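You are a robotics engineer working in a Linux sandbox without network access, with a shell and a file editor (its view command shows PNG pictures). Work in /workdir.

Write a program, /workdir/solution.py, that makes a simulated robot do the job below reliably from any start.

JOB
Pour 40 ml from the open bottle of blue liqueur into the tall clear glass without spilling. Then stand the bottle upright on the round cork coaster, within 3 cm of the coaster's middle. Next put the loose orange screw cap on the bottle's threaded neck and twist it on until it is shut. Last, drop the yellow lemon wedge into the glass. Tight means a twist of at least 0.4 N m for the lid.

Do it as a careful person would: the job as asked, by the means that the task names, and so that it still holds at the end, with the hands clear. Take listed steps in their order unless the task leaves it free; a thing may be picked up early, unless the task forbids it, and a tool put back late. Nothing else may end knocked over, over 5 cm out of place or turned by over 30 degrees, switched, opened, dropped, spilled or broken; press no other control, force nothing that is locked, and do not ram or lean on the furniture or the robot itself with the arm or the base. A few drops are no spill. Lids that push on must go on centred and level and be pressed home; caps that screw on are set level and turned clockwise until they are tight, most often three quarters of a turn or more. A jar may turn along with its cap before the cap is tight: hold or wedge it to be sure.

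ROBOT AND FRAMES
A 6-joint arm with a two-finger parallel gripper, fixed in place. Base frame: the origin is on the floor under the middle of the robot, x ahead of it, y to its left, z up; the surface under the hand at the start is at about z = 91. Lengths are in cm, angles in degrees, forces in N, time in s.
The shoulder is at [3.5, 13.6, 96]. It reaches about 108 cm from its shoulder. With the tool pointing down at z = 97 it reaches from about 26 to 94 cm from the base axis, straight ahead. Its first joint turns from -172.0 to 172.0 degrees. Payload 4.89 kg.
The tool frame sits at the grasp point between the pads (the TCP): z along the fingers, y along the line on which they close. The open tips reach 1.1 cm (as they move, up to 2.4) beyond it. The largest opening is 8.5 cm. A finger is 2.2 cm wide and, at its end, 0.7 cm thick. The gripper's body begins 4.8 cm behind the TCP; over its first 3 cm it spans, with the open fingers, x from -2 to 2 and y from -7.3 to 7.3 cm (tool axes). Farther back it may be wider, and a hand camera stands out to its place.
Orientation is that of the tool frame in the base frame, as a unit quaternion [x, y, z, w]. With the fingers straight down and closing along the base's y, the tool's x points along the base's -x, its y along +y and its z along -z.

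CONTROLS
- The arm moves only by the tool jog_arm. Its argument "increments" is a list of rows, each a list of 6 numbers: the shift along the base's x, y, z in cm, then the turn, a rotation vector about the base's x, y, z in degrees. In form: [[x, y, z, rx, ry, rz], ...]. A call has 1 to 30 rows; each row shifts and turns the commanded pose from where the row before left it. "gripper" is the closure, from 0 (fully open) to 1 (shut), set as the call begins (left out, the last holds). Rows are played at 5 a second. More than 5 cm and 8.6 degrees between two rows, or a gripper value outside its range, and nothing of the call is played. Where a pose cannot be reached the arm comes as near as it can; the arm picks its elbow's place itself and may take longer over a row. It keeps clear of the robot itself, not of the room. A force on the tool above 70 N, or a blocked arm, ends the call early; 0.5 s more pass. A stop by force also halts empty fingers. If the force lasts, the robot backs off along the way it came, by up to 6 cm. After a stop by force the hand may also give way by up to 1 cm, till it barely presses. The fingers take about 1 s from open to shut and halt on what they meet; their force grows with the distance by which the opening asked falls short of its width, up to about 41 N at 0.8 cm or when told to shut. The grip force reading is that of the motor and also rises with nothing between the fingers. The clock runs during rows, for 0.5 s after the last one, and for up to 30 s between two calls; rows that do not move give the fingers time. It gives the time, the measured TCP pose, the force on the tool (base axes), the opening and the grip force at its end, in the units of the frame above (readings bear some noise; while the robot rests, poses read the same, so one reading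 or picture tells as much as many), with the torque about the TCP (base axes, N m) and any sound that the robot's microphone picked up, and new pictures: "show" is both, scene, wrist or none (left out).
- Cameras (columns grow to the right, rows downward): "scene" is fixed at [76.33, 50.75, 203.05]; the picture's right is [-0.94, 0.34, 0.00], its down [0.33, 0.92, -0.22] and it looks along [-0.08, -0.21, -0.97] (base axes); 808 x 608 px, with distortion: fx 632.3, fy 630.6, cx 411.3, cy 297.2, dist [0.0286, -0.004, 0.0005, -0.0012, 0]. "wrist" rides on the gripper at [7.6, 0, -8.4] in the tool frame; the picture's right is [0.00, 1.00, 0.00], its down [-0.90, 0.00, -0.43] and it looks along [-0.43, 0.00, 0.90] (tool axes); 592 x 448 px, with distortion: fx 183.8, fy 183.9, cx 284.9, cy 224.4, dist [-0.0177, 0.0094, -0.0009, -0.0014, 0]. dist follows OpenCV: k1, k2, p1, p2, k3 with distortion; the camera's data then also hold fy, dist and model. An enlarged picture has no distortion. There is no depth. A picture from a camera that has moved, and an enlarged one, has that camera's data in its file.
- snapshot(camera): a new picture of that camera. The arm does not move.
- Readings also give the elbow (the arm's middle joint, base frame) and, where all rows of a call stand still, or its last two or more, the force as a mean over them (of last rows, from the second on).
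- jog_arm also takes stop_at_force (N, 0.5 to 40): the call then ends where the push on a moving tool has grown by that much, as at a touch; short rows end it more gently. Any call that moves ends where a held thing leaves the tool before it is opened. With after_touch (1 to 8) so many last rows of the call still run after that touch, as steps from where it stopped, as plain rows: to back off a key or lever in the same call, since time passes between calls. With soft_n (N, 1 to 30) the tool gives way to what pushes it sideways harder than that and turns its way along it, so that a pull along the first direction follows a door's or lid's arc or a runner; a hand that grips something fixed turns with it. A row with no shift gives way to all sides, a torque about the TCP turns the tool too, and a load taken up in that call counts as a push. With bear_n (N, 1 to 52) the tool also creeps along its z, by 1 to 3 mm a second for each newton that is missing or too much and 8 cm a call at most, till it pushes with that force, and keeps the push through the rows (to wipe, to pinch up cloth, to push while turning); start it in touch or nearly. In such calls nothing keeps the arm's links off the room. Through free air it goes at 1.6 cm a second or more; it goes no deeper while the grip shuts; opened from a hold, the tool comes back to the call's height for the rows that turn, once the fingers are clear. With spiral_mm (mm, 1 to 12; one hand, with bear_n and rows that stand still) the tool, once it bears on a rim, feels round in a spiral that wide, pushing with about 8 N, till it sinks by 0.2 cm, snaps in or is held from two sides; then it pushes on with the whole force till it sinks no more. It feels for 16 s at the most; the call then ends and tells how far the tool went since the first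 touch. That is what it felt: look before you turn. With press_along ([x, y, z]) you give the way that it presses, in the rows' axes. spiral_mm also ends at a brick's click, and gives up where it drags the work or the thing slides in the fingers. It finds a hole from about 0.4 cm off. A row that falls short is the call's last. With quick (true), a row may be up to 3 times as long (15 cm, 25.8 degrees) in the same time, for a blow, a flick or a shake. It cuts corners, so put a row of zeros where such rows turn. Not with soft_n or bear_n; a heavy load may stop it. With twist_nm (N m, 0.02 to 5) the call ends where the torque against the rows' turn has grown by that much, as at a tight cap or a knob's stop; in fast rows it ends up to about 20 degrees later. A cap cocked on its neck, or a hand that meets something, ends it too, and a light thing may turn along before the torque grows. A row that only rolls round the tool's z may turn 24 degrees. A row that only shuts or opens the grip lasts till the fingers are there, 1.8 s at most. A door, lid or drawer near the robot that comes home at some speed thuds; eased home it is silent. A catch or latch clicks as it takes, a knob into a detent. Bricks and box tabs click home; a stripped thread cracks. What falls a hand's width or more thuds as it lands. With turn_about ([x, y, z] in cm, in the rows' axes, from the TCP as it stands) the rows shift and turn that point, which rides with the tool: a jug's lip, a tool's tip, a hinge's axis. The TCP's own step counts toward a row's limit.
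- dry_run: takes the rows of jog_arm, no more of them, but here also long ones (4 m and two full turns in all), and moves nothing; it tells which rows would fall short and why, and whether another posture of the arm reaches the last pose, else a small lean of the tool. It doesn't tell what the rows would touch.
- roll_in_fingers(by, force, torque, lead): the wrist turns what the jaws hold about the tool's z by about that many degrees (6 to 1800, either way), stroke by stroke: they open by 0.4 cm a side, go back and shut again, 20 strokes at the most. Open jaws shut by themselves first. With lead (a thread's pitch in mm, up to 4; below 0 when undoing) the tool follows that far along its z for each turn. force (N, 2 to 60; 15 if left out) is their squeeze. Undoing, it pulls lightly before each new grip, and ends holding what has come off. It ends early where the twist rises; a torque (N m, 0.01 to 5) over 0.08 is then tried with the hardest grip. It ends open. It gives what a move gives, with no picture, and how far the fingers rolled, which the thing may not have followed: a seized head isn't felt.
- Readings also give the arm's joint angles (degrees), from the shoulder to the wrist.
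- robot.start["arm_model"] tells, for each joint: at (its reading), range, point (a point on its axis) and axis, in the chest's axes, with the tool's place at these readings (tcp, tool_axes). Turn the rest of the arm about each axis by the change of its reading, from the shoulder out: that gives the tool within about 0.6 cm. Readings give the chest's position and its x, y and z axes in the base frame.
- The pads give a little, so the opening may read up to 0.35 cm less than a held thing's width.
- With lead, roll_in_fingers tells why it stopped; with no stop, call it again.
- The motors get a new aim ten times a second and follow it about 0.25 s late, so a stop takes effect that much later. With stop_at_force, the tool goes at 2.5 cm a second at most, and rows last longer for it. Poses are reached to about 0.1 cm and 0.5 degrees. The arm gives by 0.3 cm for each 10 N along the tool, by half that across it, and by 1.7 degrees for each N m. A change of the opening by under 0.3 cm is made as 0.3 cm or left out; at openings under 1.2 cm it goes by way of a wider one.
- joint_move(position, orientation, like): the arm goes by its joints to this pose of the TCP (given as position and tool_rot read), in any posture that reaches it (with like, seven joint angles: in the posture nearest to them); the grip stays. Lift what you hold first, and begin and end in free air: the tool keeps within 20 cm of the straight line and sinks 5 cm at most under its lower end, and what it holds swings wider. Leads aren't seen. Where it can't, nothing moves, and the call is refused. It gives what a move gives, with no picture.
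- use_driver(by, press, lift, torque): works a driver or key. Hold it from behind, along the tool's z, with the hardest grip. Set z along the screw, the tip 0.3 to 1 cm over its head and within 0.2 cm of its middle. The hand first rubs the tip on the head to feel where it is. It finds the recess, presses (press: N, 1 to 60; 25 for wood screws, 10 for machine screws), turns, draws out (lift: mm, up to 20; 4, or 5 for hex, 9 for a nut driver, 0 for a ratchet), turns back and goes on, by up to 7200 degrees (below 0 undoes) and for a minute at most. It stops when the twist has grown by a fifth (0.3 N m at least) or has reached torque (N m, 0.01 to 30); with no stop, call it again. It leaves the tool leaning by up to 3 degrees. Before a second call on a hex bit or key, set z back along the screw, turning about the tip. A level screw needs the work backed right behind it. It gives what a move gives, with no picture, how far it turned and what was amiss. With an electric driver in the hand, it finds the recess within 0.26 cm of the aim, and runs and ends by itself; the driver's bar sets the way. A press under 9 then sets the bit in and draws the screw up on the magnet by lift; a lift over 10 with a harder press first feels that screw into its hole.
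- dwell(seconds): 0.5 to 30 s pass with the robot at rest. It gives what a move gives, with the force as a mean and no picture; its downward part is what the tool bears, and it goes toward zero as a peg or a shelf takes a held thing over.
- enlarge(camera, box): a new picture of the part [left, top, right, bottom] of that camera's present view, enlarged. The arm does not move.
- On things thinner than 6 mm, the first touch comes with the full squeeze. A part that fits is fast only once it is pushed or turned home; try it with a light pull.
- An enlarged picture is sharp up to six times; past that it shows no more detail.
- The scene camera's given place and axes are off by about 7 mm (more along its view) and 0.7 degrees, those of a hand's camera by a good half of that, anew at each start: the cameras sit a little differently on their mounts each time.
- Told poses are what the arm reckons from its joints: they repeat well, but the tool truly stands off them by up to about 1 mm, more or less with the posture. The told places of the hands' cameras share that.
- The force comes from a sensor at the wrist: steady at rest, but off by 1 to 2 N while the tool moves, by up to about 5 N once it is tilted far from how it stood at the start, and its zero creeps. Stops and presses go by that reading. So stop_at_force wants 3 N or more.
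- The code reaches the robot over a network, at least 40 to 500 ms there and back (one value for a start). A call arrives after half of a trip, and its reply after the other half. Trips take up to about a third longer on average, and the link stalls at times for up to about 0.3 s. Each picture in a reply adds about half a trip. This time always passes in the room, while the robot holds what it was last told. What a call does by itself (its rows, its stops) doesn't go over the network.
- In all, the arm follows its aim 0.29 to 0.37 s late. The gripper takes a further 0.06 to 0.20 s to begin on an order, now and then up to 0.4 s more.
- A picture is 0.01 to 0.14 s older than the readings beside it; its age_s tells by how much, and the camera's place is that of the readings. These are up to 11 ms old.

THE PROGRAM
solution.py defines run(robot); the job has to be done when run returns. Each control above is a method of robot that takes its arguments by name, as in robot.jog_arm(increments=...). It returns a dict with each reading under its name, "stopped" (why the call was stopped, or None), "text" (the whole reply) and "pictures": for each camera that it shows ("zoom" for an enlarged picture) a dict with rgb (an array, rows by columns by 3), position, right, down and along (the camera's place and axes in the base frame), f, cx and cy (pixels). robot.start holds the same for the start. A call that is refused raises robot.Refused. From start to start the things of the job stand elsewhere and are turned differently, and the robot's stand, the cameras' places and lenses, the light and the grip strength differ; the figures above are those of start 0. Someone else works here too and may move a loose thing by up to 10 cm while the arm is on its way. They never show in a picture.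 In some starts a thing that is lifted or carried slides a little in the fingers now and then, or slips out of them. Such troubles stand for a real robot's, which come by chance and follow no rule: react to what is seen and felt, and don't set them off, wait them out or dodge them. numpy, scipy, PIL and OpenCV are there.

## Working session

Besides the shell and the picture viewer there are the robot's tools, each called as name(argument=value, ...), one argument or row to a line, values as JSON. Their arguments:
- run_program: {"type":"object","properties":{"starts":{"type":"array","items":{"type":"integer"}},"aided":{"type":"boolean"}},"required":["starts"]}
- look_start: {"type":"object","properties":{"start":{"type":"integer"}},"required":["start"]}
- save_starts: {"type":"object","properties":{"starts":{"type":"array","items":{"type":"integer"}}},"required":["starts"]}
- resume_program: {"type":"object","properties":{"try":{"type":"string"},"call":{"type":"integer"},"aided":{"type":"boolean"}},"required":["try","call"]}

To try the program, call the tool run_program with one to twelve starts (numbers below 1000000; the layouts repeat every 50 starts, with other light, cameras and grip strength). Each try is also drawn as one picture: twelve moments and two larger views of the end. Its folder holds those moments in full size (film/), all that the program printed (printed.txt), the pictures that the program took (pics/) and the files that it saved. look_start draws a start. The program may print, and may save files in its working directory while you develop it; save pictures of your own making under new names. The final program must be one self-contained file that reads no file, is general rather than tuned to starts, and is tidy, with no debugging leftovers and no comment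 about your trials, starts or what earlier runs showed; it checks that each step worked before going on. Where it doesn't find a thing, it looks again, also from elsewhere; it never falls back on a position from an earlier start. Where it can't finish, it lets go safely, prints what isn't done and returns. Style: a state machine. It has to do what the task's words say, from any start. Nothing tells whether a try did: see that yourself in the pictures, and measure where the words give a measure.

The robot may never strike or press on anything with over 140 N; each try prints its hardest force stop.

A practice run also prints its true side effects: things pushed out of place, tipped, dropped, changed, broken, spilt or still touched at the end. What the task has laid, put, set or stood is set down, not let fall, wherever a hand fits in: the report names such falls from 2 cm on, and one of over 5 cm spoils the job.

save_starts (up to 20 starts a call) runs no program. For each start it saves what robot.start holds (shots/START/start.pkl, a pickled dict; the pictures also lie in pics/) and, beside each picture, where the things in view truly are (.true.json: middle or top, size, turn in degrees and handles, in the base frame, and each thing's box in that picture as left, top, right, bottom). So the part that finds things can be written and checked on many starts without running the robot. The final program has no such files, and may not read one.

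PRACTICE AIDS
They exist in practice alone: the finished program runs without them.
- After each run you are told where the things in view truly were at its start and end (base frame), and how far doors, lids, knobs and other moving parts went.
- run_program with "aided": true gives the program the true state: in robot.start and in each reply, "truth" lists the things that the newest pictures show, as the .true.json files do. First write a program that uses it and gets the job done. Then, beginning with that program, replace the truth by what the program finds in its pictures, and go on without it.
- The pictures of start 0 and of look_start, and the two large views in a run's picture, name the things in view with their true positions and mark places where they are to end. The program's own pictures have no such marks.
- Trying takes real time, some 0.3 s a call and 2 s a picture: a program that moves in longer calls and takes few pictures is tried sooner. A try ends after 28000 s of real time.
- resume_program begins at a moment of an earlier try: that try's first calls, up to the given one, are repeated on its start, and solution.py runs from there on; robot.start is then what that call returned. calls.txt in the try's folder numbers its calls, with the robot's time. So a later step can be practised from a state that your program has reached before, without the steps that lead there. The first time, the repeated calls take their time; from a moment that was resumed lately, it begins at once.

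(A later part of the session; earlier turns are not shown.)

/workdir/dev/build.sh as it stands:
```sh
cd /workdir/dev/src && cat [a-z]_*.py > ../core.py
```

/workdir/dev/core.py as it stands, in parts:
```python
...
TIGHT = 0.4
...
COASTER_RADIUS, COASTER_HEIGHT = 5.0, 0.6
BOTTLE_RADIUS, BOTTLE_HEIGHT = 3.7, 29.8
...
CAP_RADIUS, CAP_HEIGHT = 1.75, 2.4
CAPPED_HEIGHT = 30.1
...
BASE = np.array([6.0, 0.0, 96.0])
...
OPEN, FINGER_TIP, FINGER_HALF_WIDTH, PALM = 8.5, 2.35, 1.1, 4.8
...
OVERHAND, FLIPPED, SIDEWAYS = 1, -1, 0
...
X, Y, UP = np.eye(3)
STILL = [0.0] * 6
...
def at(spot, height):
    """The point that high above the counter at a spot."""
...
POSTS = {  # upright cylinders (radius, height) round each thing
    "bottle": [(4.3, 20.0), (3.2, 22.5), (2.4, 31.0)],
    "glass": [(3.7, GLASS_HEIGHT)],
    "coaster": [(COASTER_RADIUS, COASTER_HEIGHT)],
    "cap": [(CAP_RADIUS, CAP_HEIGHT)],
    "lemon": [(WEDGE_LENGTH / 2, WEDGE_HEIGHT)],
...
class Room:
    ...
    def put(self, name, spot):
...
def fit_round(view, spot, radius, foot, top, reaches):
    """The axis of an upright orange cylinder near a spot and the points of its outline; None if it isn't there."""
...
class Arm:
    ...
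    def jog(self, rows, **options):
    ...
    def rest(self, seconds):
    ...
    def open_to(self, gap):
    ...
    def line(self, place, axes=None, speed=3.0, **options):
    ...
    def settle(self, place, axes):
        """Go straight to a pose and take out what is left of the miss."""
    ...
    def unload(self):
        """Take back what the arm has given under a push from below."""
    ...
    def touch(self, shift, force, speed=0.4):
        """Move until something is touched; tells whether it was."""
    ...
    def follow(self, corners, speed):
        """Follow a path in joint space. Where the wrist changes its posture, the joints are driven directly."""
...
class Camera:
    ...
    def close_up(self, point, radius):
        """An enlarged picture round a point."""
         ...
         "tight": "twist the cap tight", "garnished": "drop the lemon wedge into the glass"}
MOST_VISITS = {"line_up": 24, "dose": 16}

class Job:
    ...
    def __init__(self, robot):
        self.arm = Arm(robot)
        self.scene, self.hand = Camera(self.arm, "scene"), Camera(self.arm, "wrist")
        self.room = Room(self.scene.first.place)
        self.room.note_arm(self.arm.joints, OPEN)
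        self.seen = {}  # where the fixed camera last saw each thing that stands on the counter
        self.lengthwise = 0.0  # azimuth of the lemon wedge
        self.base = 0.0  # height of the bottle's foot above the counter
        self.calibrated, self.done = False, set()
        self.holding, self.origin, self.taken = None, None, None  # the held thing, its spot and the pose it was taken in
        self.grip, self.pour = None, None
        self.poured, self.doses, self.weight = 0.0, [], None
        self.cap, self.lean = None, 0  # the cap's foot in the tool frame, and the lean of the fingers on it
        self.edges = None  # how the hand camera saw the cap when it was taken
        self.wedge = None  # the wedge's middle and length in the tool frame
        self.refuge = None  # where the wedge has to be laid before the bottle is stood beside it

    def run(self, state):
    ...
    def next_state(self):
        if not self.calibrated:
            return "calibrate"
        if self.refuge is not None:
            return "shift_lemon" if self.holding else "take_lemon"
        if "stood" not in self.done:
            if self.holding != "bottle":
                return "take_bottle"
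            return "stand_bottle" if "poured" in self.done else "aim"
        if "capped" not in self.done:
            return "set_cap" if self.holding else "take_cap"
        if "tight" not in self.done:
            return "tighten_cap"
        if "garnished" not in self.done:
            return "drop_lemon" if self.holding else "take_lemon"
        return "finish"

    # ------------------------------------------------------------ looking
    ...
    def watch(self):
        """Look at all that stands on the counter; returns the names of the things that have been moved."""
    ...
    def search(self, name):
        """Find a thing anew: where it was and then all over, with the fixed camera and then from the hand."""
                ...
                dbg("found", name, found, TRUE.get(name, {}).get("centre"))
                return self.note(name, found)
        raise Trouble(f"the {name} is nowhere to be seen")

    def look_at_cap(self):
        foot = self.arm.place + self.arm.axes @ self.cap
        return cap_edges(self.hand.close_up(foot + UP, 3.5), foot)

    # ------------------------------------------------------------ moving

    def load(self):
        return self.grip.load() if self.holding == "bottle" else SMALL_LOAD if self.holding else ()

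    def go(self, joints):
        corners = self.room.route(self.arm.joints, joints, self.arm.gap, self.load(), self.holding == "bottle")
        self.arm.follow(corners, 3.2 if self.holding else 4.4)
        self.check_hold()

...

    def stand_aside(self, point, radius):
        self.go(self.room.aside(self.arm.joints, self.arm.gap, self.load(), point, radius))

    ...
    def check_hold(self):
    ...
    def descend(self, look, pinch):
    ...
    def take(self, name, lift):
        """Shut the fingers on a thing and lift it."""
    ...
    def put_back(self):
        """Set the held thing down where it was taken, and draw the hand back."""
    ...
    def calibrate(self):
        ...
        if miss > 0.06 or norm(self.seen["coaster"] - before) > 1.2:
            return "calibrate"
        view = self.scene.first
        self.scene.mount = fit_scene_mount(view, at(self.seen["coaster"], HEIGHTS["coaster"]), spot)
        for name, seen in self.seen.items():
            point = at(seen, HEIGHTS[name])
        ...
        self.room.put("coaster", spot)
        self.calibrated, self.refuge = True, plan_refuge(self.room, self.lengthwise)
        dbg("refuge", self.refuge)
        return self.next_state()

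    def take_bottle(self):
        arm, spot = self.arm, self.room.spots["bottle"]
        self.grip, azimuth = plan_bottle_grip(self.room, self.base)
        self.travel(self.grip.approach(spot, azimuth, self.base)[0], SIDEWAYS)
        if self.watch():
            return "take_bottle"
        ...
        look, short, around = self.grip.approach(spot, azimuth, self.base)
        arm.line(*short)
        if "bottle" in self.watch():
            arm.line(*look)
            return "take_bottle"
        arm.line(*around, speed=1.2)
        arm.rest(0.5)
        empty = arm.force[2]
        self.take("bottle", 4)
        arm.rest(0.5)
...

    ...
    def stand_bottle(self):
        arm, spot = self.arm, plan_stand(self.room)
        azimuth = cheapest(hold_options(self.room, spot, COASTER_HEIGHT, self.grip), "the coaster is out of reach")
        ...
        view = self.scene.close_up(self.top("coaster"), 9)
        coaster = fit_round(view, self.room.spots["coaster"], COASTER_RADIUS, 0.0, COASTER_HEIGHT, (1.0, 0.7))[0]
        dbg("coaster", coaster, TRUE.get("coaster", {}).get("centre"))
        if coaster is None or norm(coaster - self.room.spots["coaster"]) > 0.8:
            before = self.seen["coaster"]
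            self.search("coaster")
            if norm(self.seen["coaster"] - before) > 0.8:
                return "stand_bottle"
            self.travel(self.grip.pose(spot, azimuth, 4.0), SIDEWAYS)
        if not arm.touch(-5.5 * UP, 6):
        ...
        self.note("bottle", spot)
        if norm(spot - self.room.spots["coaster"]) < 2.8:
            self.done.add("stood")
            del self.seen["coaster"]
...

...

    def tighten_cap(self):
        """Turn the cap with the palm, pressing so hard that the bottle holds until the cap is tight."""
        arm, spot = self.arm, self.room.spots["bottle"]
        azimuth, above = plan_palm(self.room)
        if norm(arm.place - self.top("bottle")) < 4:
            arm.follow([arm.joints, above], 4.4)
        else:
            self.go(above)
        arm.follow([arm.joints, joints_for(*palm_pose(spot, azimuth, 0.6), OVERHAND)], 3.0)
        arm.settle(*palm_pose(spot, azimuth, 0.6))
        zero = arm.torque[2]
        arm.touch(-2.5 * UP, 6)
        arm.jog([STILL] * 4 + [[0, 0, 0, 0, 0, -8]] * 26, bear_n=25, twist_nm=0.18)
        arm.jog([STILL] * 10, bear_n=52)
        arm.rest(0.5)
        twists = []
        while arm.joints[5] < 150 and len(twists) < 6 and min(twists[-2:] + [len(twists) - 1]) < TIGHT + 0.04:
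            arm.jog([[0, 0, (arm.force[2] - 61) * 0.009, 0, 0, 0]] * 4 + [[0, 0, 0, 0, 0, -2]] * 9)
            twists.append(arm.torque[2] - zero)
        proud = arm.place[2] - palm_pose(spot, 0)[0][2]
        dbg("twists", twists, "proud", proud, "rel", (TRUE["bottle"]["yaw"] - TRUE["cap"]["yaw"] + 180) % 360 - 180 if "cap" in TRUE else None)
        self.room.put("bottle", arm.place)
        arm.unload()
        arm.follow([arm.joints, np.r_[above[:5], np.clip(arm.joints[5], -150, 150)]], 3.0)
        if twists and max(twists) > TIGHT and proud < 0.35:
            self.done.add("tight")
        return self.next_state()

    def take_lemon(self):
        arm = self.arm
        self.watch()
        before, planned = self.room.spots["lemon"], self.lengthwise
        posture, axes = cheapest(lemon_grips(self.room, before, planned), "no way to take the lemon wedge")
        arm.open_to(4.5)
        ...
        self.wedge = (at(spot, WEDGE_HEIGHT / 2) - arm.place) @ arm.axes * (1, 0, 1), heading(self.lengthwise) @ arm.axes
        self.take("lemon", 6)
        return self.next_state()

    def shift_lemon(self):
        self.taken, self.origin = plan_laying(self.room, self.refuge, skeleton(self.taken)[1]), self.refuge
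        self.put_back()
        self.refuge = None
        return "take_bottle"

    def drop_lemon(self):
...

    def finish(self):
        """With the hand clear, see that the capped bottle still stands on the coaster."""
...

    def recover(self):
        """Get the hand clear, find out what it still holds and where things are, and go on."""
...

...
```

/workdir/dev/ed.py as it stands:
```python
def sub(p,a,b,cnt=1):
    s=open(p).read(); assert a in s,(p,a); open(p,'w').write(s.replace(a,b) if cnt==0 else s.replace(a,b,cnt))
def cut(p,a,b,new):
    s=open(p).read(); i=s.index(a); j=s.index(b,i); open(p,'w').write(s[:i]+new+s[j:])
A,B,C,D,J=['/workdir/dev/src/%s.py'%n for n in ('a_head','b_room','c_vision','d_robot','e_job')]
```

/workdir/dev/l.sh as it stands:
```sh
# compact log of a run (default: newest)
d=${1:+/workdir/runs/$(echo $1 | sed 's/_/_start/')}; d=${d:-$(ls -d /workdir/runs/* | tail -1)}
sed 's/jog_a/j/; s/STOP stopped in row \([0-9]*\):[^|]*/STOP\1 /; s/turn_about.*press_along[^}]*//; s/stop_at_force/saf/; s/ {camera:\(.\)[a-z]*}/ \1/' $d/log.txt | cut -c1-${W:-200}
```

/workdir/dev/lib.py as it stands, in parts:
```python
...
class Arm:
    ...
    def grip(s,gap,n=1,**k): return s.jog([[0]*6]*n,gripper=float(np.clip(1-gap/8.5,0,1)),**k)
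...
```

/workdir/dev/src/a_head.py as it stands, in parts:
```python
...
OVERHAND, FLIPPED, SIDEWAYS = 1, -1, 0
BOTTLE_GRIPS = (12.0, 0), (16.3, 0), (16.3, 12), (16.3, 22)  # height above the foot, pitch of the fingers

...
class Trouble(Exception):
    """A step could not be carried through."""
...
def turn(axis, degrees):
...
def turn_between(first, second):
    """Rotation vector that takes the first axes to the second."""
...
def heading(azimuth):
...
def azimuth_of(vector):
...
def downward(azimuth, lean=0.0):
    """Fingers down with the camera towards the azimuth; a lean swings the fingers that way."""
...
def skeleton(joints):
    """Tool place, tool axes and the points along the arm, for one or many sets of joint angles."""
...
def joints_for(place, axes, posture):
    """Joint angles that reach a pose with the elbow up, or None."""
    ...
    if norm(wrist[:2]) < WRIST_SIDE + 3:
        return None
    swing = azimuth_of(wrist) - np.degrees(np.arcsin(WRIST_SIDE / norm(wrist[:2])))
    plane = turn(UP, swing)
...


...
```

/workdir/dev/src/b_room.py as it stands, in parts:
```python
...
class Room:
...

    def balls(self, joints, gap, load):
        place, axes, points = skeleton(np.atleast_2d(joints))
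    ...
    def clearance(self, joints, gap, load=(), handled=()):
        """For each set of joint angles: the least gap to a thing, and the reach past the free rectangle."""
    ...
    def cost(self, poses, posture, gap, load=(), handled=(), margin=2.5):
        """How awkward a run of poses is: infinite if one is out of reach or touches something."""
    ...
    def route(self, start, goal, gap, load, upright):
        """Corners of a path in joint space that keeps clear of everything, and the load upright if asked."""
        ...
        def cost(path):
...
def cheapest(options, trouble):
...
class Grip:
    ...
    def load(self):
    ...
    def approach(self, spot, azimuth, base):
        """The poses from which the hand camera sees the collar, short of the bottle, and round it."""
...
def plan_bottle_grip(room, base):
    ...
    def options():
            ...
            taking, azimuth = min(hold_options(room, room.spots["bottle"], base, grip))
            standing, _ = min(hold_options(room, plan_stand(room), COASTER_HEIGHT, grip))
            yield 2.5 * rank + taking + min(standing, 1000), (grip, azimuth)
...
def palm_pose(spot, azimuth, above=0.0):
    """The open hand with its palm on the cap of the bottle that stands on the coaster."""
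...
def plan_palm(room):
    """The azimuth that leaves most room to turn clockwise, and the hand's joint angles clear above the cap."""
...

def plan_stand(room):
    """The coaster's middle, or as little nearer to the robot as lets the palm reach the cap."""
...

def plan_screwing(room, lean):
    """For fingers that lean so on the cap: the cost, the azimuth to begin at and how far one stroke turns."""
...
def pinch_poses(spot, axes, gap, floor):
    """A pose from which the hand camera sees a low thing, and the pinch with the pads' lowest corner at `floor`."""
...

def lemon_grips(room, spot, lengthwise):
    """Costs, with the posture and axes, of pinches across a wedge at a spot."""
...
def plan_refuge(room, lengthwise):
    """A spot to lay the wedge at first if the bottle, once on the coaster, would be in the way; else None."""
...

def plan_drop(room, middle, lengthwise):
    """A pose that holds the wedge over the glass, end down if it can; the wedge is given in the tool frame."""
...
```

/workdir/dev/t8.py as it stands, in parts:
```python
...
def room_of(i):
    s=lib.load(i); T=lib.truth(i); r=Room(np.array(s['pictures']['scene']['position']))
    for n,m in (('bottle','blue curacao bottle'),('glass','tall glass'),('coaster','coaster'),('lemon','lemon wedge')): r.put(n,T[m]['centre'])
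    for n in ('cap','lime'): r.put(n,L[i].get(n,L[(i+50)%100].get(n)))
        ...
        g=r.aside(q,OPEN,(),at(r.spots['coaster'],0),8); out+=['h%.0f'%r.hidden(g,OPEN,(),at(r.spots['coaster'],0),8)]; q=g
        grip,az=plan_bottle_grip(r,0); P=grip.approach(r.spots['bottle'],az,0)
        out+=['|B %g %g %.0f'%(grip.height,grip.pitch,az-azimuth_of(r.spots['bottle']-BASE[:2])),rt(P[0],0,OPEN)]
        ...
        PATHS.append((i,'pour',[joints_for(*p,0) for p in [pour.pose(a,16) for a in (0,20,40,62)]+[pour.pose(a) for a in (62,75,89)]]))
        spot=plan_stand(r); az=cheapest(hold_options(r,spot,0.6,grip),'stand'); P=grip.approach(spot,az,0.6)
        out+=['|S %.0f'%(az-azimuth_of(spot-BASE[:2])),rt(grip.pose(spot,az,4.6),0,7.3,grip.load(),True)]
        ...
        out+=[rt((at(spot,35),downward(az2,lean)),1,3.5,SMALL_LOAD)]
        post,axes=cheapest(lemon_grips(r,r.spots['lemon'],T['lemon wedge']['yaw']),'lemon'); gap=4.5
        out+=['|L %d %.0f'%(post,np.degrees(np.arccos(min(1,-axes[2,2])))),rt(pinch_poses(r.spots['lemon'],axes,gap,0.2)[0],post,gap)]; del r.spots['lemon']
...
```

```bash
cd /workdir/dev; python - <<'E'
from ed import *
sub(A,'''BOTTLE_GRIPS =''','''PALM_REACH, PALM_PUSH = 77.5, 60.0  # how far out the palm lies flat on the bottle's cap, and how hard it presses
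BOTTLE_GRIPS =''')
cut(B,'def plan_stand','def plan_screwing','''def plan_drawing(room):
    """Where to slide the coaster so that the palm will reach the cap, and the hand's azimuth for it."""
    def options():
        spot = room.spots["coaster"]
        inward = azimuth_of(BASE[:2] - spot)
        for way, length, off in itertools.product(range(-45, 46, 15), np.arange(1.4, 15, 1.4), range(-90, 91, 30)):
            goal = spot + length * heading(inward + way)[:2]
            spare = PALM_REACH - norm(goal - BASE[:2])
            if spare > 0.3:
                poses = [(at(end, COASTER_HEIGHT + FINGER_TIP), downward(inward + off)) for end in (spot, goal)]
                yield room.cost(poses, OVERHAND, 3.0, (), ["coaster"]) + max(2 - spare, 0) + length / 5 \\
                    + 5 * max(COASTER_RADIUS + 1 - room.free(goal, "coaster"), 0) + 10 * (length > 4.5), \\
                    (goal, inward + off)
    return cheapest(options(), "no way to slide the coaster nearer")


''')
sub(B,'''    def balls(self, joints''','''    def free(self, spot, but):
        """The distance from a spot to the nearest thing but one."""
        return min(norm(spot - other) - POSTS[name][0][0] for name, other in self.spots.items() if name != but)

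    def balls(self, joints''')
sub(B,'plan_stand(room), COASTER_HEIGHT','room.spots["coaster"], COASTER_HEIGHT')
cut(B,'def lemon_grips','def plan_drop','''def lemon_grips(room, lengthwise, failed=()):
    """Costs, with the posture and axes, of pinches across the wedge; those like a failed one cost more."""
    for posture, skew, back, lean, bank in itertools.product(
            (OVERHAND, FLIPPED), (0, -12, 12, -24, 24), (0, 180), range(-56, 57, 7), (0, -7, 7)):
        axes = downward(lengthwise + back + skew, lean) @ turn(X, bank)
        yield room.cost(pinch_poses(room.spots["lemon"], axes, 4.5, 0.2), posture, 4.5, (), ["lemon"]) \\
            + (skew / 6) ** 2 + abs(lean) / 8 + abs(bank) - posture \\
            + sum(4 * (norm(turn_between(axes, other)) < 10) for other in failed), (posture, axes)


def with_bottle_stood(room):
    later = copy.copy(room)
    later.spots = {**room.spots, "bottle": room.spots["coaster"]}
    return later


def bottle_would_block_lemon(room, lengthwise):
    now, later = (min(cost for cost, _ in lemon_grips(stage, lengthwise)) for stage in (room, with_bottle_stood(room)))
    return later > max(12, now + 3)


def plan_laying(room, held):
    """A free spot among the things for the wedge, and joint angles that lay it as the axes `held` took it."""
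    later, inside = with_bottle_stood(room), np.array(list(room.spots.values())) @ room.edges
    spots = np.array(list(itertools.product(*np.linspace(inside.min(0), inside.max(0), 9).T))) @ room.edges.T

    def options():
        for spot, angle in itertools.product(spots, range(-180, 180, 30)):
            poses = pinch_poses(spot, turn(UP, angle) @ held, 4.5, 0.2)
            again = pinch_poses(spot, downward(azimuth_of(poses[1][1][:, 1]) + 90), 4.5, 0.2)
            yield room.cost(poses, OVERHAND, 4.5) + later.cost(again, OVERHAND, 4.5, margin=5) + abs(angle) / 180 \\
                + 3 * max(8 - room.free(spot, "lemon"), 0), (spot, joints_for(*poses[1], OVERHAND))
    return cheapest(options(), "no place to lay the wedge")


''')
sub(J,'''        self.refuge = None  # where the wedge has to be laid before the bottle is stood beside it
''','''        self.failed = []  # the hand's axes in pinches that did not lift the wedge
        self.crowded = False  # whether the wedge has to be laid elsewhere before the bottle is stood beside it
''')
sub(J,'''        if self.refuge is not None:
            return "shift_lemon" if self.holding else "take_lemon"
        if "stood" not in self.done:
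''','''        if "stood" not in self.done:
            if norm(self.room.spots["coaster"] - BASE[:2]) > PALM_REACH:
                return "draw_coaster"
            if self.crowded:
                return "shift_lemon" if self.holding else "take_lemon"
''')
sub(J,'''        self.calibrated, self.refuge = True, plan_refuge(self.room, self.lengthwise)
        dbg("refuge", self.refuge)
        return self.next_state()
''','''        self.calibrated, self.crowded = True, bottle_would_block_lemon(self.room, self.lengthwise)
        return self.next_state()

    def draw_coaster(self):
        """Slide the coaster a little nearer, under the fingertips, so that the palm will reach the cap."""
        if self.holding:
            self.put_back()
        arm, spot = self.arm, self.room.spots["coaster"]
        goal, azimuth = plan_drawing(self.room)
        arm.open_to(3.0)
        self.travel((at(spot, 7), downward(azimuth)), OVERHAND)
        arm.line(at(spot, COASTER_HEIGHT + FINGER_TIP + 0.6), speed=1.5)
        if not arm.touch(-1.0 * UP, 5):
            raise Trouble("the coaster is not under the fingers")
        arm.jog([STILL] * 3 + [[*(goal - spot) / 12, 0, 0, 0, 0]] * 12, bear_n=10)
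        arm.line(at(arm.place, 7), speed=1.5)
        arm.open_to(OPEN)
        self.search("coaster")
        dbg("drawn", spot, goal, self.room.spots["coaster"])
        self.crowded = bottle_would_block_lemon(self.room, self.lengthwise)
        return self.next_state()
''')
sub(J,'''        arm.line(*short)
        if "bottle" in self.watch():
            arm.line(*look)
            return "take_bottle"
        arm.line(*around, speed=1.2)
        arm.rest(0.5)
        empty = arm.force[2]
''','''        for pose, speed in ((short, 3.0), (around, 1.2)):
            arm.line(*pose, speed=speed)
            arm.rest(0.5)
            if "bottle" in self.watch():
                arm.line(*short, speed=1.5)
                arm.line(*look)
                return "take_bottle"
        empty = arm.force[2]
''')
sub(J,'arm, spot = self.arm, plan_stand(self.room)','arm, spot = self.arm, self.room.spots["coaster"]')
sub(J,'''fit_round(view, self.room.spots["coaster"], COASTER_RADIUS, 0.0''','''fit_round(view, spot, COASTER_RADIUS, 0.0''')
sub(J,'''norm(coaster - self.room.spots["coaster"]) > 0.8:
            before = self.seen["coaster"]
            self.search("coaster")
            if norm(self.seen["coaster"] - before) > 0.8:
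                return "stand_bottle"
''','''norm(coaster - spot) > 0.6:
            self.search("coaster")
            if norm(self.seen["coaster"] - spot) > 0.6:
                return self.next_state()
''')
sub(J,'''        if norm(spot - self.room.spots["coaster"]) < 2.8:
            self.done.add("stood")''','''        if norm(spot - self.room.spots["coaster"]) < COASTER_RADIUS - BOTTLE_RADIUS:
            self.done.add("stood")''')
cut(J,'    def tighten_cap','    def take_lemon','''    def tighten_cap(self):
        """Turn the cap with the palm, pressing so hard that the bottle holds until the cap is tight."""
        arm = self.arm
        azimuth, above = plan_palm(self.room)
        if norm(arm.place - self.top("bottle")) < 4:
            arm.follow([arm.joints, above], 4.4)
        else:
            self.go(above)
        spot = self.find_capped()
        self.travel(palm_pose(spot, azimuth, 0.6), OVERHAND, straight=True)
        arm.settle(*palm_pose(spot, azimuth, 0.6))
        zero, twists = arm.torque[2], [0.0]
        if not arm.touch(-1.3 * UP, 6):
            raise Trouble("the palm did not meet the cap")
        arm.jog([STILL] * 10, bear_n=45)
        arm.rest(0.5)
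        while arm.joints[5] < 140 and min(twists[-2:]) < TIGHT + 0.04 and sum(twist > 0.3 for twist in twists) < 5:
            give = (arm.force - PALM_PUSH * UP) * (0.012, 0.012, 0.009)
            arm.jog([[*give, 0, 0, 0]] * 4 + [[0, 0, 0, 0, 0, -3.0 if max(twists) < 0.1 else -1.5]] * 9)
            twists.append(arm.torque[2] - zero)
            if arm.stopped or twists[-1] < max(twists) - 0.15 or norm(arm.place - palm_pose(spot, 0)[0]) > 0.9:
                break
        proud = arm.place[2] - palm_pose(spot, 0)[0][2]
        dbg("twists", np.array(twists), "proud", proud)
        arm.unload()
        arm.follow([arm.joints, np.r_[above[:5], arm.joints[5]]], 3.0)
        if norm(self.find_capped() - self.room.spots["coaster"]) > 3.0:
            raise Trouble("the bottle has crept off the coaster")
        if sorted(twists * 2)[-3] > TIGHT and abs(proud) < 0.35:
            self.done.add("tight")
        return self.next_state()

''')
sub(J,'sorted(twists * 2)[-3] > TIGHT','sum(twist > TIGHT for twist in twists) >= 2')
sub(J,'''    # ------------------------------------------------------------ moving
''','''    def find_capped(self):
        """The axis of the capped bottle, from the hand above it."""
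        spot, top = self.room.spots["bottle"], COASTER_HEIGHT + CAPPED_HEIGHT
        view = self.hand.close_up(at(spot, top - 1), 4.5)
        spot = fit_round(view, spot, CAP_RADIUS, top - CAP_HEIGHT, top, (1.2, 0.6, 0.3))[0]
        dbg("capped", spot, TRUE.get("cap", {}).get("centre"), TRUE.get("bottle", {}).get("tilt"))
        if spot is None:
            raise Trouble("the cap is not on the bottle")
        self.room.put("bottle", spot)
        return spot

    # ------------------------------------------------------------ moving
''')
cut(J,'    def go(self','    def stand_aside','''    def go(self, joints, straight=False):
        corners = [self.arm.joints, joints]
        if not straight:
            corners = self.room.route(*corners, self.arm.gap, self.load(), self.holding == "bottle")
        self.arm.follow(corners, 3.2 if self.holding or straight else 4.4)
        self.check_hold()

    def travel(self, pose, posture, straight=False):
        joints = joints_for(*pose, posture)
        if joints is None:
            raise Trouble("a pose is out of reach")
        self.go(joints, straight)

''')
sub(J,'''        if norm(arm.place - self.top("bottle")) < 4:
            arm.follow([arm.joints, above], 4.4)
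        else:
            self.go(above)
''','''        self.go(above, straight=norm(arm.place - self.top("bottle")) < 5)
''')
sub(J,'''arm.follow([arm.joints, np.r_[above[:5], arm.joints[5]]], 3.0)''','''self.go(np.r_[above[:5], arm.joints[5]], straight=True)''')
sub(J,'lemon_grips(self.room, before, planned)','lemon_grips(self.room, planned, self.failed)')
sub(J,'''        self.take("lemon", 6)
        return''','''        self.failed.append(axes)
        self.take("lemon", 6)
        self.failed.pop()
        return''')
sub(J,'''        self.taken, self.origin = plan_laying(self.room, self.refuge, skeleton(self.taken)[1]), self.refuge
        self.put_back()
        self.refuge = None
        return "take_bottle"
''','''        self.crowded = False
        self.origin, self.taken = plan_laying(self.room, skeleton(self.taken)[1])
        self.put_back()
        return self.next_state()
''')
cut(J,'    def finish','    def recover','')
sub(J,'''        return "finish"
''','''        return None
''')
sub(J,'MOST_VISITS = {"line_up": 24, "dose": 16}','MOST_VISITS = {"line_up": 30, "dose": 20, "take_lemon": 12, "recover": 16}')
sub('t8.py',"spot=plan_stand(r);","spot=r.spots['coaster'];")
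sub('t8.py',"lemon_grips(r,r.spots['lemon'],","lemon_grips(r,")
sub('t8.py',"        grip,az=plan_bottle_grip","        if norm(r.spots['coaster']-BASE[:2])>PALM_REACH: r.put('coaster',plan_drawing(r)[0])\n        grip,az=plan_bottle_grip")
E
sh build.sh; cat > t10.py <<'E'
from t8 import *
def d(ax): return 'tilt %.0f bank %.0f'%(np.degrees(np.arccos(min(1,-ax[2,2]))),np.degrees(np.arcsin(ax[2,1])))
for i in range(50):
    r,q,T=room_of(i); y=T['lemon wedge']['yaw']; t=time.time()
    if norm(r.spots['coaster']-BASE[:2])>PALM_REACH:
        g,az=plan_drawing(r); print(i,'draw',r.spots['coaster'],g,'%.1f r%.1f free %.1f'%(norm(g-r.spots['coaster']),norm(g-BASE[:2]),r.free(g,'coaster'))); r.put('coaster',g)
    if bottle_would_block_lemon(r,y):
        c,(p,ax)=min(lemon_grips(r,y),key=lambda o:o[0]); old=r.spots.pop('lemon')
        s,j=plan_laying(r,ax); print(i,old,s,{k:round(norm(v-s)) for k,v in r.spots.items()},j,'%.1f'%c,d(ax),'%.1f'%(time.time()-t))
    else:
        c,(p,ax)=min(lemon_grips(with_bottle_stood(r),y),key=lambda o:o[0])
        if c>7: print(i,'later %.1f'%c,p,d(ax),'skew %.0f'%((azimuth_of(ax[:,1])-y)%180-90))
E
python t10.py
```

```text
0 later 11.0 1 tilt 42 bank 0 skew 12
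7 [96.  17.4] [77.9 -3.8] {'bottle': 29, 'glass': 37, 'coaster': 17, 'cap': 24, 'lime': 21} [ -11.9   27.5   94.6  142.5   95.  -166.8] 4.2 tilt 21 bank 0 1.2
16 later 8.3 1 tilt 7 bank 0 skew 0
17 draw [68.7 46.6] [66.1 45.6] 2.8 r75.4 free 8.5
18 later 7.8 1 tilt 14 bank 0 skew 0
22 draw [81.9 28.9] [78.  27.4] 4.2 r77.0 free 16.9
22 [96.9 23.4] [73.7 -1.4] {'bottle': 46, 'glass': 46, 'coaster': 29, 'cap': 18, 'lime': 22} [-10.   22.9 101.6 144.4  96.7  17.8] 5.0 tilt 21 bank 0 1.4
28 draw [74.5 41.9] [70.9 39.7] 4.2 r76.1 free 20.5
28 later 7.7 1 tilt 7 bank 0 skew 0
29 later 7.7 1 tilt 28 bank 0 skew -0
30 later 7.1 1 tilt 7 bank 0 skew 0
31 later 23.8 1 tilt 56 bank 0 skew -12
38 later 8.5 1 tilt 0 bank 0 skew 0
43 later 8.6 1 tilt 0 bank 0 skew 0
48 draw [73.7 40.2] [69.5 40.1] 4.2 r75.1 free 20.2
49 later 8.6 1 tilt 0 bank 0 skew 0
```

```bash
cd /workdir/dev; cat > t11.py <<'E'
from t8 import *
def d(ax): return 'tilt %.0f bank %.0f'%(np.degrees(np.arccos(min(1,-ax[2,2]))),np.degrees(np.arcsin(ax[2,1])))
r,q,T=room_of(31); y=T['lemon wedge']['yaw']
for rr in (r,with_bottle_stood(r)):
    for c,(p,ax) in sorted(lemon_grips(rr,y),key=lambda o:o[0])[:6]:
        J=np.array([joints_for(*P,p) for P in pinch_poses(r.spots['lemon'],ax,4.5,0.2)])
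        print('%.1f'%c,p,d(ax),'skew %.0f'%((azimuth_of(ax[:,1])-y)%180-90),J[1],rr.clearance(J,4.5,(),['lemon']))
    print()
E
python t11.py
```

```text
21.4 1 tilt 42 bank 0 skew -12 [ -4.4  68.7  28.2 126.2  58.5 137. ] (array([2.4, 0.8]), array([5. , 5.3]))
21.4 1 tilt 42 bank 0 skew -12 [ -4.4  68.7  28.2 126.2  58.5 -43. ] (array([2.4, 0.8]), array([5. , 5.3]))
22.3 1 tilt 49 bank 0 skew -12 [ -5.6  67.2  35.6 137.8  53.2 139.4] (array([2.7, 0.7]), array([5. , 5.4]))
23.2 1 tilt 36 bank 6 skew -16 [ -1.8  67.8  27.1 124.7  69.6 138.9] (array([2.3, 0.8]), array([2.4, 3. ]))
23.2 1 tilt 36 bank -6 skew -16 [ -1.8  67.8  27.1 124.7  69.6 -41.1] (array([2.3, 0.8]), array([2.4, 3. ]))
23.6 1 tilt 42 bank 5 skew -17 [ -3.   65.3  36.1 136.6  64.5 140.9] (array([2.7, 0.8]), array([2.3, 3.1]))

23.8 1 tilt 56 bank 0 skew -12 [ -6.6  67.7  39.8 148.8  48.1 142.8] (array([2.6, 0.7]), array([5.2, 5.7]))
24.5 1 tilt 49 bank 0 skew -12 [ -5.6  67.2  35.6 137.8  53.2 139.4] (array([2.6, 0. ]), array([5. , 5.4]))
26.6 1 tilt 49 bank 0 skew 0 [ -6.9  73.   21.7 119.9  46.4 124.3] (array([1.8, 0.7]), array([8.4, 8.3]))
27.5 1 tilt 56 bank 0 skew 0 [ -8.1  72.3  27.9 130.2  40.2 127.1] (array([2. , 0.7]), array([8.7, 8.7]))
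28.1 1 tilt 49 bank 5 skew -5 [ -6.   68.1  33.4 134.8  51.2 130.2] (array([2.5, 0.3]), array([5.7, 6.1]))
28.3 1 tilt 56 bank 4 skew -18 [ -5.2  65.6  45.2 158.   54.9 147.3] (array([2.7, 0.1]), array([2.7, 3.5]))
```

```bash
cd /workdir/dev; sed -i 's/max(12, now + 3)/max(12, now + 1)/' src/b_room.py; sh build.sh; python -m pyflakes core.py 2>&1 | grep -v "dbg\|TRUE" | head
```

```text
python3.13: No module named pyflakes
```

run_program(
  starts=[128,107,131],
  aided=true,
)

```text
start 128: the program ran to its end; ended at 319 s after 153 calls; force stops 0; side effects: none; picture: runs/043_start128/film.png
truly, at the start (base frame, cm): blue curacao bottle middle [46.6, 52.3, 105.9], turned 117.0 degrees; tall glass middle [91.2, 52.9, 98.5], turned 90.0 degrees; coaster middle [74.5, 41.9, 91.3], turned 33.0 degrees; lemon wedge middle [95.2, 4.7, 91.9], turned -139.0 degrees
truly, at the end (base frame, cm): blue curacao bottle middle [71.8, 39.1, 106.5], turned 80.0 degrees; tall glass middle [91.2, 52.9, 98.5], turned 90.0 degrees; coaster middle [71.7, 39.0, 91.3], turned 29.0 degrees; lemon wedge middle [90.5, 52.3, 93.3], turned -152.0 degrees; lid middle [71.8, 39.1, 120.5], turned -45.0 degrees
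truly, parts that move: top bar sink unit drawer slides from 0 (shut) to 475 (open) mm: 0 at the start, 0 to 0 on the way, 0 at the end; second bar sink unit drawer slides from 0 (shut) to 475 (open) mm: 0 at the start, 0 to 0 on the way, 0 at the end
Done, with 41 ml in the glass.

start 107: the program ran to its end; ended at 148 s after 82 calls; force stops 0; side effects: coaster was pushed out of place; picture: runs/043_start107/film.png
truly, at the start (base frame, cm): blue curacao bottle middle [57.2, 16.9, 105.9], turned -141.0 degrees; tall glass middle [103.3, 22.7, 98.5], turned -70.0 degrees; coaster middle [78.1, 13.0, 91.3], turned 168.0 degrees; lemon wedge middle [96.0, 17.4, 91.9], turned -26.0 degrees
truly, at the end (base frame, cm): blue curacao bottle middle [78.7, 15.3, 105.9], turned -152.0 degrees; tall glass middle [103.3, 22.7, 98.5], turned -70.0 degrees; coaster middle [85.4, 9.9, 91.3], turned 150.0 degrees; lemon wedge middle [81.5, -7.1, 91.9], turned -29.0 degrees; lid middle [70.4, 21.8, 92.2], turned -96.0 degrees; lime wedge middle [98.2, 2.0, 91.9], turned -135.0 degrees
truly, parts that move: top bar sink unit drawer slides from 0 (shut) to 475 (open) mm: 0 at the start, 0 to 0 on the way, 0 at the end
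Not done: pour the measure; stand the bottle on the coaster; put the cap on; twist the cap tight; drop the lemon wedge into the glass

start 131: the program ran to its end; ended at 132 s after 81 calls; force stops 1, the hardest at 78 N; side effects: none; picture: runs/043_start131/film.png
truly, at the start (base frame, cm): blue curacao bottle middle [65.5, 51.0, 105.9], turned 86.0 degrees; tall glass middle [93.3, 26.2, 98.5], turned -81.0 degrees; coaster middle [47.4, 22.7, 91.3], turned -162.0 degrees; lemon wedge middle [105.7, 19.2, 91.9], turned 59.0 degrees
truly, at the end (base frame, cm): blue curacao bottle middle [80.0, 63.4, 105.9], turned 88.0 degrees; tall glass middle [93.3, 26.2, 98.5], turned -81.0 degrees; coaster middle [47.4, 22.7, 91.3], turned -162.0 degrees; lemon wedge middle [68.8, 1.6, 91.9], turned 53.0 degrees; lid middle [64.3, 14.9, 92.2], turned -135.0 degrees
truly, parts that move: top bar sink unit drawer slides from 0 (shut) to 475 (open) mm: 0 at the start, 0 to 0 on the way, 0 at the end; second bar sink unit drawer slides from 0 (shut) to 475 (open) mm: 0 at the start, 0 to 0 on the way, 0 at the end
take_bottle: the arm was held up
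Not done: pour the measure; stand the bottle on the coaster; put the cap on; twist the cap tight; drop the lemon wedge into the glass
```

```bash
cd /workdir/dev; X='gauge\|line up\|DOSE\|STOP[0-9]\|search coaster\|found coaster' W=150 sh s.sh 043_128 | sed 's/@line_up [0-9]* @dose [0-9]* //g'; W=170 sh l.sh 043_107 | sed -n '/STATE take_bottle/,$p' | head -50;  W=170 sh l.sh 043_131 | grep -n "STOP\|MOVED\|moved"
```

```text
== /workdir/runs/043_start128
@survey 0 @calibrate 0 > mount [-0.17 -0.23 -0.26 -0.07  0.11  0.23] [74.52 41.89] 0.017 [74.5, 41.9, 91.3]
@draw_coaster 11 > MOVED coaster [74.5 41.9 91.3] [72.5 40.6 91.3] tilt 0 hand [71.14, 39.8, 93.92]
> drawn [74.52 41.89] [70.94 39.7 ] [72.41 40.5 ]
@draw_coaster 20 > MOVED coaster [72.4 40.5 91.3] [71.9 39.1 91.3] tilt 0 hand [71.04, 38.33, 93.93]
> drawn [72.41 40.5 ] [71.07 38.04] [71.88 38.94]
@take_bottle 29 > collar [46.64 52.21] [46.6, 52.3, 105.9]
> HELD bottle [ 2.9  -0.08  0.07] tilt 0 call 42
> weight 10.2
@aim 43 > SLID bottle [ 2.02 -0.07  0.07] tilt 63 call 79
@stand_bottle 88 > coaster [71.87 38.96] [71.8, 39.0, 91.3]
> SLID bottle [ 1.69 -0.06 -0.02] tilt 1 call 91
> SLID bottle [ 1.69 -0.13  0.28] tilt 0 call 92
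> collar [72.14 39.13] [72.1, 39.2, 106.5]
@take_cap 95 > missed bottle
> cap [71.34 14.81] [71.4, 14.9, 92.2]
> edges [-0.16  0.11]
> HELD cap [-0.16  0.01  1.92] tilt 0 call 107
@set_cap 107 > edges [-0.12  0.07]
> collar [72.1  39.25] [72.1, 39.2, 106.5]
> sunk [-0.01  0.01  1.74] -10 80
> sunk [0.17 0.11 1.85]
@tighten_cap 116 > capped [71.98 39.11] [72.1, 39.2, 120.7] 0
> twists [0.   0.02 0.04 0.02 0.02 0.03 0.04 0.38 0.48 0.53] proud -0.090
> capped [71.77 39.03] [71.8, 39.1, 120.5] 0
@take_lemon 137 > lemon [95.07  4.66] -138.568 [95.2, 4.7, 91.9] -139.0 lean 14.0
> HELD lemon [0.1  0.16 2.01] tilt 2 call 145
@drop_lemon 145 > glass [91.1  53.25] [91.2, 52.9, 98.5]
#150 j3 {gripper:0.52} t313.6 p[90.56,51.38,109.22] F[1.57,-1.19,-2.18] T[0.32,0.08,0.28] g4.13 heard: thud  |lemon 90.5,52.3,93.3 y-152 t131
> SLID lemon [-14.67  -0.37   6.23] tilt 131 call 150
> yellow 0.109

STATE take_bottle call 23
  #24 j22 t56.5 p[58.9,37.29,138.72] F[3.2,-1.0,1.6] T[-0.08,0.15,0.45] g4.21 
  #25 joint t58.0 p[56.8,41.33,145.37] F[3.8,-1.1,3.0] T[-0.33,-0.01,0.54] g4.21 
  #26 j20 t62.8 p[50.2,18.78,120.0] F[0.2,-2.9,4.7] T[0.2,0.67,0.42] g4.21 
  #27 snaps s 
  #28 enlar w 
   > collar [57.24 16.89] [57.2, 16.9, 105.9]
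  #29 j9 t66.0 p[50.0,18.62,103.04] F[0.2,-2.8,4.8] T[0.19,0.68,0.41] g4.21 
  #30 dwell {seconds:0.5} t67.2 p[50.0,18.62,103.05] F[0.37,-2.86,4.95] T[0.19,0.68,0.38] g4.21 
  #31 snaps s 
  #32 j10 t70.4 p[57.16,16.9,103.06] F[-3.1,-2.1,6.9] T[0.16,0.65,0.35] g4.25  |bottle 62.1,15.6,106.0 y-144 t2
   > MOVED bottle [ 57.2  16.9 105.9] [ 62.1  15.6 106. ] tilt 2 hand [57.16, 16.9, 103.06]
  #33 dwell {seconds:0.5} t71.5 p[57.16,16.9,103.06] F[-3.23,-2.05,6.85] T[0.16,0.63,0.36] g4.25 
  #34 snaps s 
   > moved bottle [57.54 16.93] [62.77 15.52] [62.1, 15.6, 106.0]
   > missed cap
  #35 j8 t74.3 p[50.05,18.69,102.9] F[0.8,-2.3,4.9] T[0.21,0.69,0.32] g4.21  |bottle 61.7,15.6,105.9 y-144 t0
  #36 j9 t76.9 p[49.9,18.71,120.0] F[0.1,-2.8,4.2] T[0.17,0.59,0.39] g4.21 
STATE take_bottle call 36
  #37 j5 t79.1 p[55.64,17.62,119.99] F[0.0,-2.1,4.2] T[0.17,0.59,0.3] g4.21 
  #38 snaps s 
   > missed cap
  #39 enlar w 
   > collar [61.77 15.61] [61.7, 15.6, 105.9]
  #40 j9 t82.3 p[54.57,17.82,103.03] F[0.8,-2.5,4.4] T[0.21,0.61,0.34] g4.21 
  #41 dwell {seconds:0.5} t83.5 p[54.57,17.82,103.04] F[0.53,-2.69,4.54] T[0.21,0.61,0.35] g4.21 
  #42 snaps s 
   > missed cap
  #43 j10 t86.6 p[61.65,15.61,103.0] F[-3.1,-1.9,7.0] T[0.21,0.61,0.38] g4.25  |bottle 66.6,14.1,106.0 y-148 t2 |cap 68.7,18.9,92.2 y-126 t0
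   > MOVED bottle [ 61.7  15.6 105.9] [ 66.6  14.1 106. ] tilt 2 hand [61.65, 15.61, 103.0]
  #44 dwell {seconds:0.5} t87.8 p[61.66,15.6,102.99] F[-3.31,-1.97,6.9] T[0.2,0.61,0.36] g4.25 
  #45 snaps s 
   > moved bottle [62.77 15.52] [67.26 13.93] [66.6, 14.0, 106.0]
   > missed coaster
  #46 j8 t90.5 p[54.68,17.73,103.0] F[0.6,-2.7,4.9] T[0.25,0.67,0.36] g4.21  |bottle 66.1,14.1,105.9 y-148 t0
  #47 j9 t93.1 p[54.58,17.74,119.98] F[0.8,-2.6,4.3] T[0.2,0.6,0.33] g4.21 
STATE take_bottle call 47
  #48 j14 t97.2 p[60.68,10.32,119.98] F[1.3,-1.9,4.0] T[-0.18,0.54,0.33] g4.21 
  #49 snaps s 
   > missed coaster
  #50 enlar w 
   > collar [66.25 14.2 ] [66.1, 14.1, 105.9]
  #51 j9 t100.5 p[59.67,10.61,102.97] F[1.2,-1.9,3.8] T[-0.16,0.52,0.35] g4.21 
  #52 dwell {seconds:0.5} t101.6 p[59.67,10.61,103.0] F[1.17,-2.0,3.79] T[-0.17,0.53,0.38] g4.21 
  #53 snaps s 
   > missed cap
  #54 j10 t104.8 p[66.2,14.12,103.1] F[-2.0,-4.3,6.6] T[-0.18,0.53,0.4] g4.25  |bottle 70.7,16.6,106.0 y-149 t2 |cap 70.4,21.8,92.2 y-96 t0
   > MOVED bottle [ 66.1  14.1 105.9] [ 70.7  16.6 106. ] tilt 2 hand [66.2, 14.12, 103.1]
   > MOVED cap [68.7 18.9 92.2] [70.4 21.8 92.2] tilt 0 hand [66.2, 14.12, 103.1]
  #55 dwell {seconds:0.5} t105.9 p[66.2,14.12,103.09] F[-1.9,-4.27,6.46] T[-0.17,0.5,0.39] g4.25 
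30:  #21 j16 {saf:6} t43.3 p[67.94,0.73,93.92] F[0.3,0.6,-0.9] T[0.08,-0.17,0.01] g1.64 STOP14 |lemon 68.8,1.6,92.0 y53 t5
44:   > MOVED bottle [ 65.5  51.  105.9] [ 69.2  54.2 105.9] tilt 1 hand [65.48, 50.85, 103.05]
47:   > moved bottle [65.34 51.3 ] [69.17 54.64] [69.2, 54.2, 105.9]
59:   > MOVED bottle [ 69.1  54.  105.9] [ 72.7  57.3 105.9] tilt 1 hand [68.93, 53.88, 103.05]
62:   > moved bottle [69.17 54.64] [72.73 57.81] [72.7, 57.3, 105.9]
74:   > MOVED bottle [ 72.5  57.1 105.9] [ 76.1  60.3 106. ] tilt 1 hand [72.35, 56.92, 103.04]
77:   > moved bottle [72.73 57.81] [76.12 60.93] [76.1, 60.3, 105.9]
89:   > MOVED bottle [ 75.9  60.1 105.9] [ 79.7  63.3 106. ] tilt 2 hand [75.83, 59.88, 103.11]
92:   > moved bottle [76.12 60.93] [79.96 64.14] [79.7, 63.3, 106.0]
98:   > moved bottle [79.96 64.14] [78.96 63.38] [79.2, 62.9, 105.9]
107:  #78 j10 t127.8 p[76.15,59.96,102.98] F[-6.2,-2.5,-1.1] T[0.29,-0.4,-0.33] g3.86 STOP10 |bottle 80.0,63.4,105.9 y88 t0
```

```bash
cd /workdir/dev; python - <<'E'
from ed import *
cut(B,'def plan_drawing','def plan_screwing','''def plan_drawing(room):
    """Poses for the fingertips behind the coaster, before and after they draw it within the palm's reach."""
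    def options():
        spot = room.spots["coaster"]
        inward = azimuth_of(BASE[:2] - spot)
        for way, length, back in itertools.product(inward + np.arange(-45, 46, 15), np.arange(1.2, 15, 0.8), (0, 180)):
            spare = PALM_REACH - norm(spot + length * heading(way)[:2] - BASE[:2])
            if spare > 0.3:
                poses = [(at(spot, FINGER_TIP + 0.1) + shift * heading(way), downward(way + back))
                         for shift in (-6.6, length - 5.7)]
                crowding = max(COASTER_RADIUS + 1 - room.free(spot + length * heading(way)[:2], "coaster"), 0)
                yield room.cost(poses, OVERHAND, 4.0, (), ["coaster"]) + 5 * crowding + max(1.5 - spare, 0) \\
                    + length / 5 + 20 * (length > 4.5), poses
    return cheapest(options(), "no way to draw the coaster nearer")


''')
cut(J,'    def draw_coaster','    def take_bottle','''    def draw_coaster(self):
        """Slide the coaster a little nearer, so that the palm will reach the cap."""
        if self.holding:
            self.put_back()
        arm, ((behind, axes), drawn) = self.arm, plan_drawing(self.room)
        arm.open_to(4.0)
        self.travel((behind + 4 * UP, axes), OVERHAND)
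        self.descend((behind + 1.5 * UP, axes), (behind, axes))
        arm.line(*drawn, speed=0.4, stop_at_force=10)
        arm.line(behind + 4 * UP, speed=1.5)
        self.search("coaster")
        dbg("drawn", self.room.spots["coaster"], TRUE.get("coaster", {}).get("centre"))
        self.crowded = bottle_would_block_lemon(self.room, self.lengthwise)
        return self.next_state()

''')
sub(J,'''        self.travel(self.grip.approach(spot, azimuth, self.base)[0], SIDEWAYS)
        if self.watch():''','''        arm.open_to(OPEN)
        self.travel(self.grip.approach(spot, azimuth, self.base)[0], SIDEWAYS)
        if self.watch():''')
sub('t8.py',"r.put('coaster',plan_drawing(r)[0])","P=plan_drawing(r); d=P[1][0]-P[0][0]; r.put('coaster',P[1][0]+5.7*d/norm(d))")
sub('t10.py',"g,az=plan_drawing(r);","P=plan_drawing(r); d_=P[1][0]-P[0][0]; g=(P[1][0]+5.7*d_/norm(d_))[:2];")
E
sh build.sh; python t10.py | grep draw
```

```text
17 draw [68.7 46.6] [65.1 47.1] 3.6 r75.6 free 6.7
22 draw [81.9 28.9] [77.8 27.3] 4.4 r76.8 free 17.1
28 draw [74.5 41.9] [70.7 39.6] 4.4 r75.9 free 20.7
48 draw [73.7 40.2] [71.3 38.8] 2.8 r75.9 free 22.4
```

run_program(
  starts=[122,107,131],
  aided=true,
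)

```text
start 122: the program ran to its end; ended at 505 s after 236 calls; force stops 0; side effects: none; picture: runs/044_start122/film.png
truly, at the start (base frame, cm): blue curacao bottle middle [43.3, 32.7, 105.9], turned 64.0 degrees; tall glass middle [97.6, 37.7, 98.5], turned 128.0 degrees; coaster middle [81.9, 28.9, 91.3], turned -173.0 degrees; lemon wedge middle [96.9, 23.4, 91.9], turned 151.0 degrees
truly, at the end (base frame, cm): blue curacao bottle middle [77.4, 26.7, 106.5], turned 73.0 degrees; tall glass middle [97.6, 37.7, 98.5], turned 128.0 degrees; coaster middle [77.9, 27.2, 91.3], turned -179.0 degrees; lemon wedge middle [73.5, 7.0, 91.9], turned 152.0 degrees; lid middle [77.4, 26.7, 120.5], turned -49.0 degrees; lime wedge middle [93.6, 8.5, 91.9], turned -135.0 degrees
truly, parts that move: top bar sink unit drawer slides from 0 (shut) to 475 (open) mm: 0 at the start, 0 to 0 on the way, 0 at the end; second bar sink unit drawer slides from 0 (shut) to 475 (open) mm: 0 at the start, 0 to 0 on the way, 0 at the end
Not done: drop the lemon wedge into the glass

start 107: the program ran to its end; ended at 343 s after 154 calls; force stops 0; side effects: none; picture: runs/044_start107/film.png
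truly, at the start (base frame, cm): blue curacao bottle middle [57.2, 16.9, 105.9], turned -141.0 degrees; tall glass middle [103.3, 22.7, 98.5], turned -70.0 degrees; coaster middle [78.1, 13.0, 91.3], turned 168.0 degrees; lemon wedge middle [96.0, 17.4, 91.9], turned -26.0 degrees
truly, at the end (base frame, cm): blue curacao bottle middle [77.1, 12.8, 106.5], turned -166.0 degrees; tall glass middle [103.3, 22.7, 98.5], turned -70.0 degrees; coaster middle [78.0, 12.9, 91.3], turned 161.0 degrees
truly, parts that move: top bar sink unit drawer slides from 0 (shut) to 475 (open) mm: 0 at the start, 0 to 0 on the way, 0 at the end; second bar sink unit drawer slides from 0 (shut) to 475 (open) mm: 0 at the start, 0 to 0 on the way, 0 at the end
Done, with 40 ml in the glass.

start 131: the program ran to its end; ended at 322 s after 151 calls; force stops 0; side effects: none; picture: runs/044_start131/film.png
truly, at the start (base frame, cm): blue curacao bottle middle [65.5, 51.0, 105.9], turned 86.0 degrees; tall glass middle [93.3, 26.2, 98.5], turned -81.0 degrees; coaster middle [47.4, 22.7, 91.3], turned -162.0 degrees; lemon wedge middle [105.7, 19.2, 91.9], turned 59.0 degrees
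truly, at the end (base frame, cm): blue curacao bottle middle [46.8, 22.6, 106.5], turned 113.0 degrees; tall glass middle [93.3, 26.2, 98.5], turned -81.0 degrees; coaster middle [47.4, 22.7, 91.3], turned -165.0 degrees; lime wedge middle [98.8, 13.8, 91.9], turned -135.0 degrees
truly, parts that move: top bar sink unit drawer slides from 0 (shut) to 475 (open) mm: 0 at the start, 0 to 0 on the way, 0 at the end; second bar sink unit drawer slides from 0 (shut) to 475 (open) mm: 0 at the start, 0 to 0 on the way, 0 at the end
Done, with 40 ml in the glass.
```

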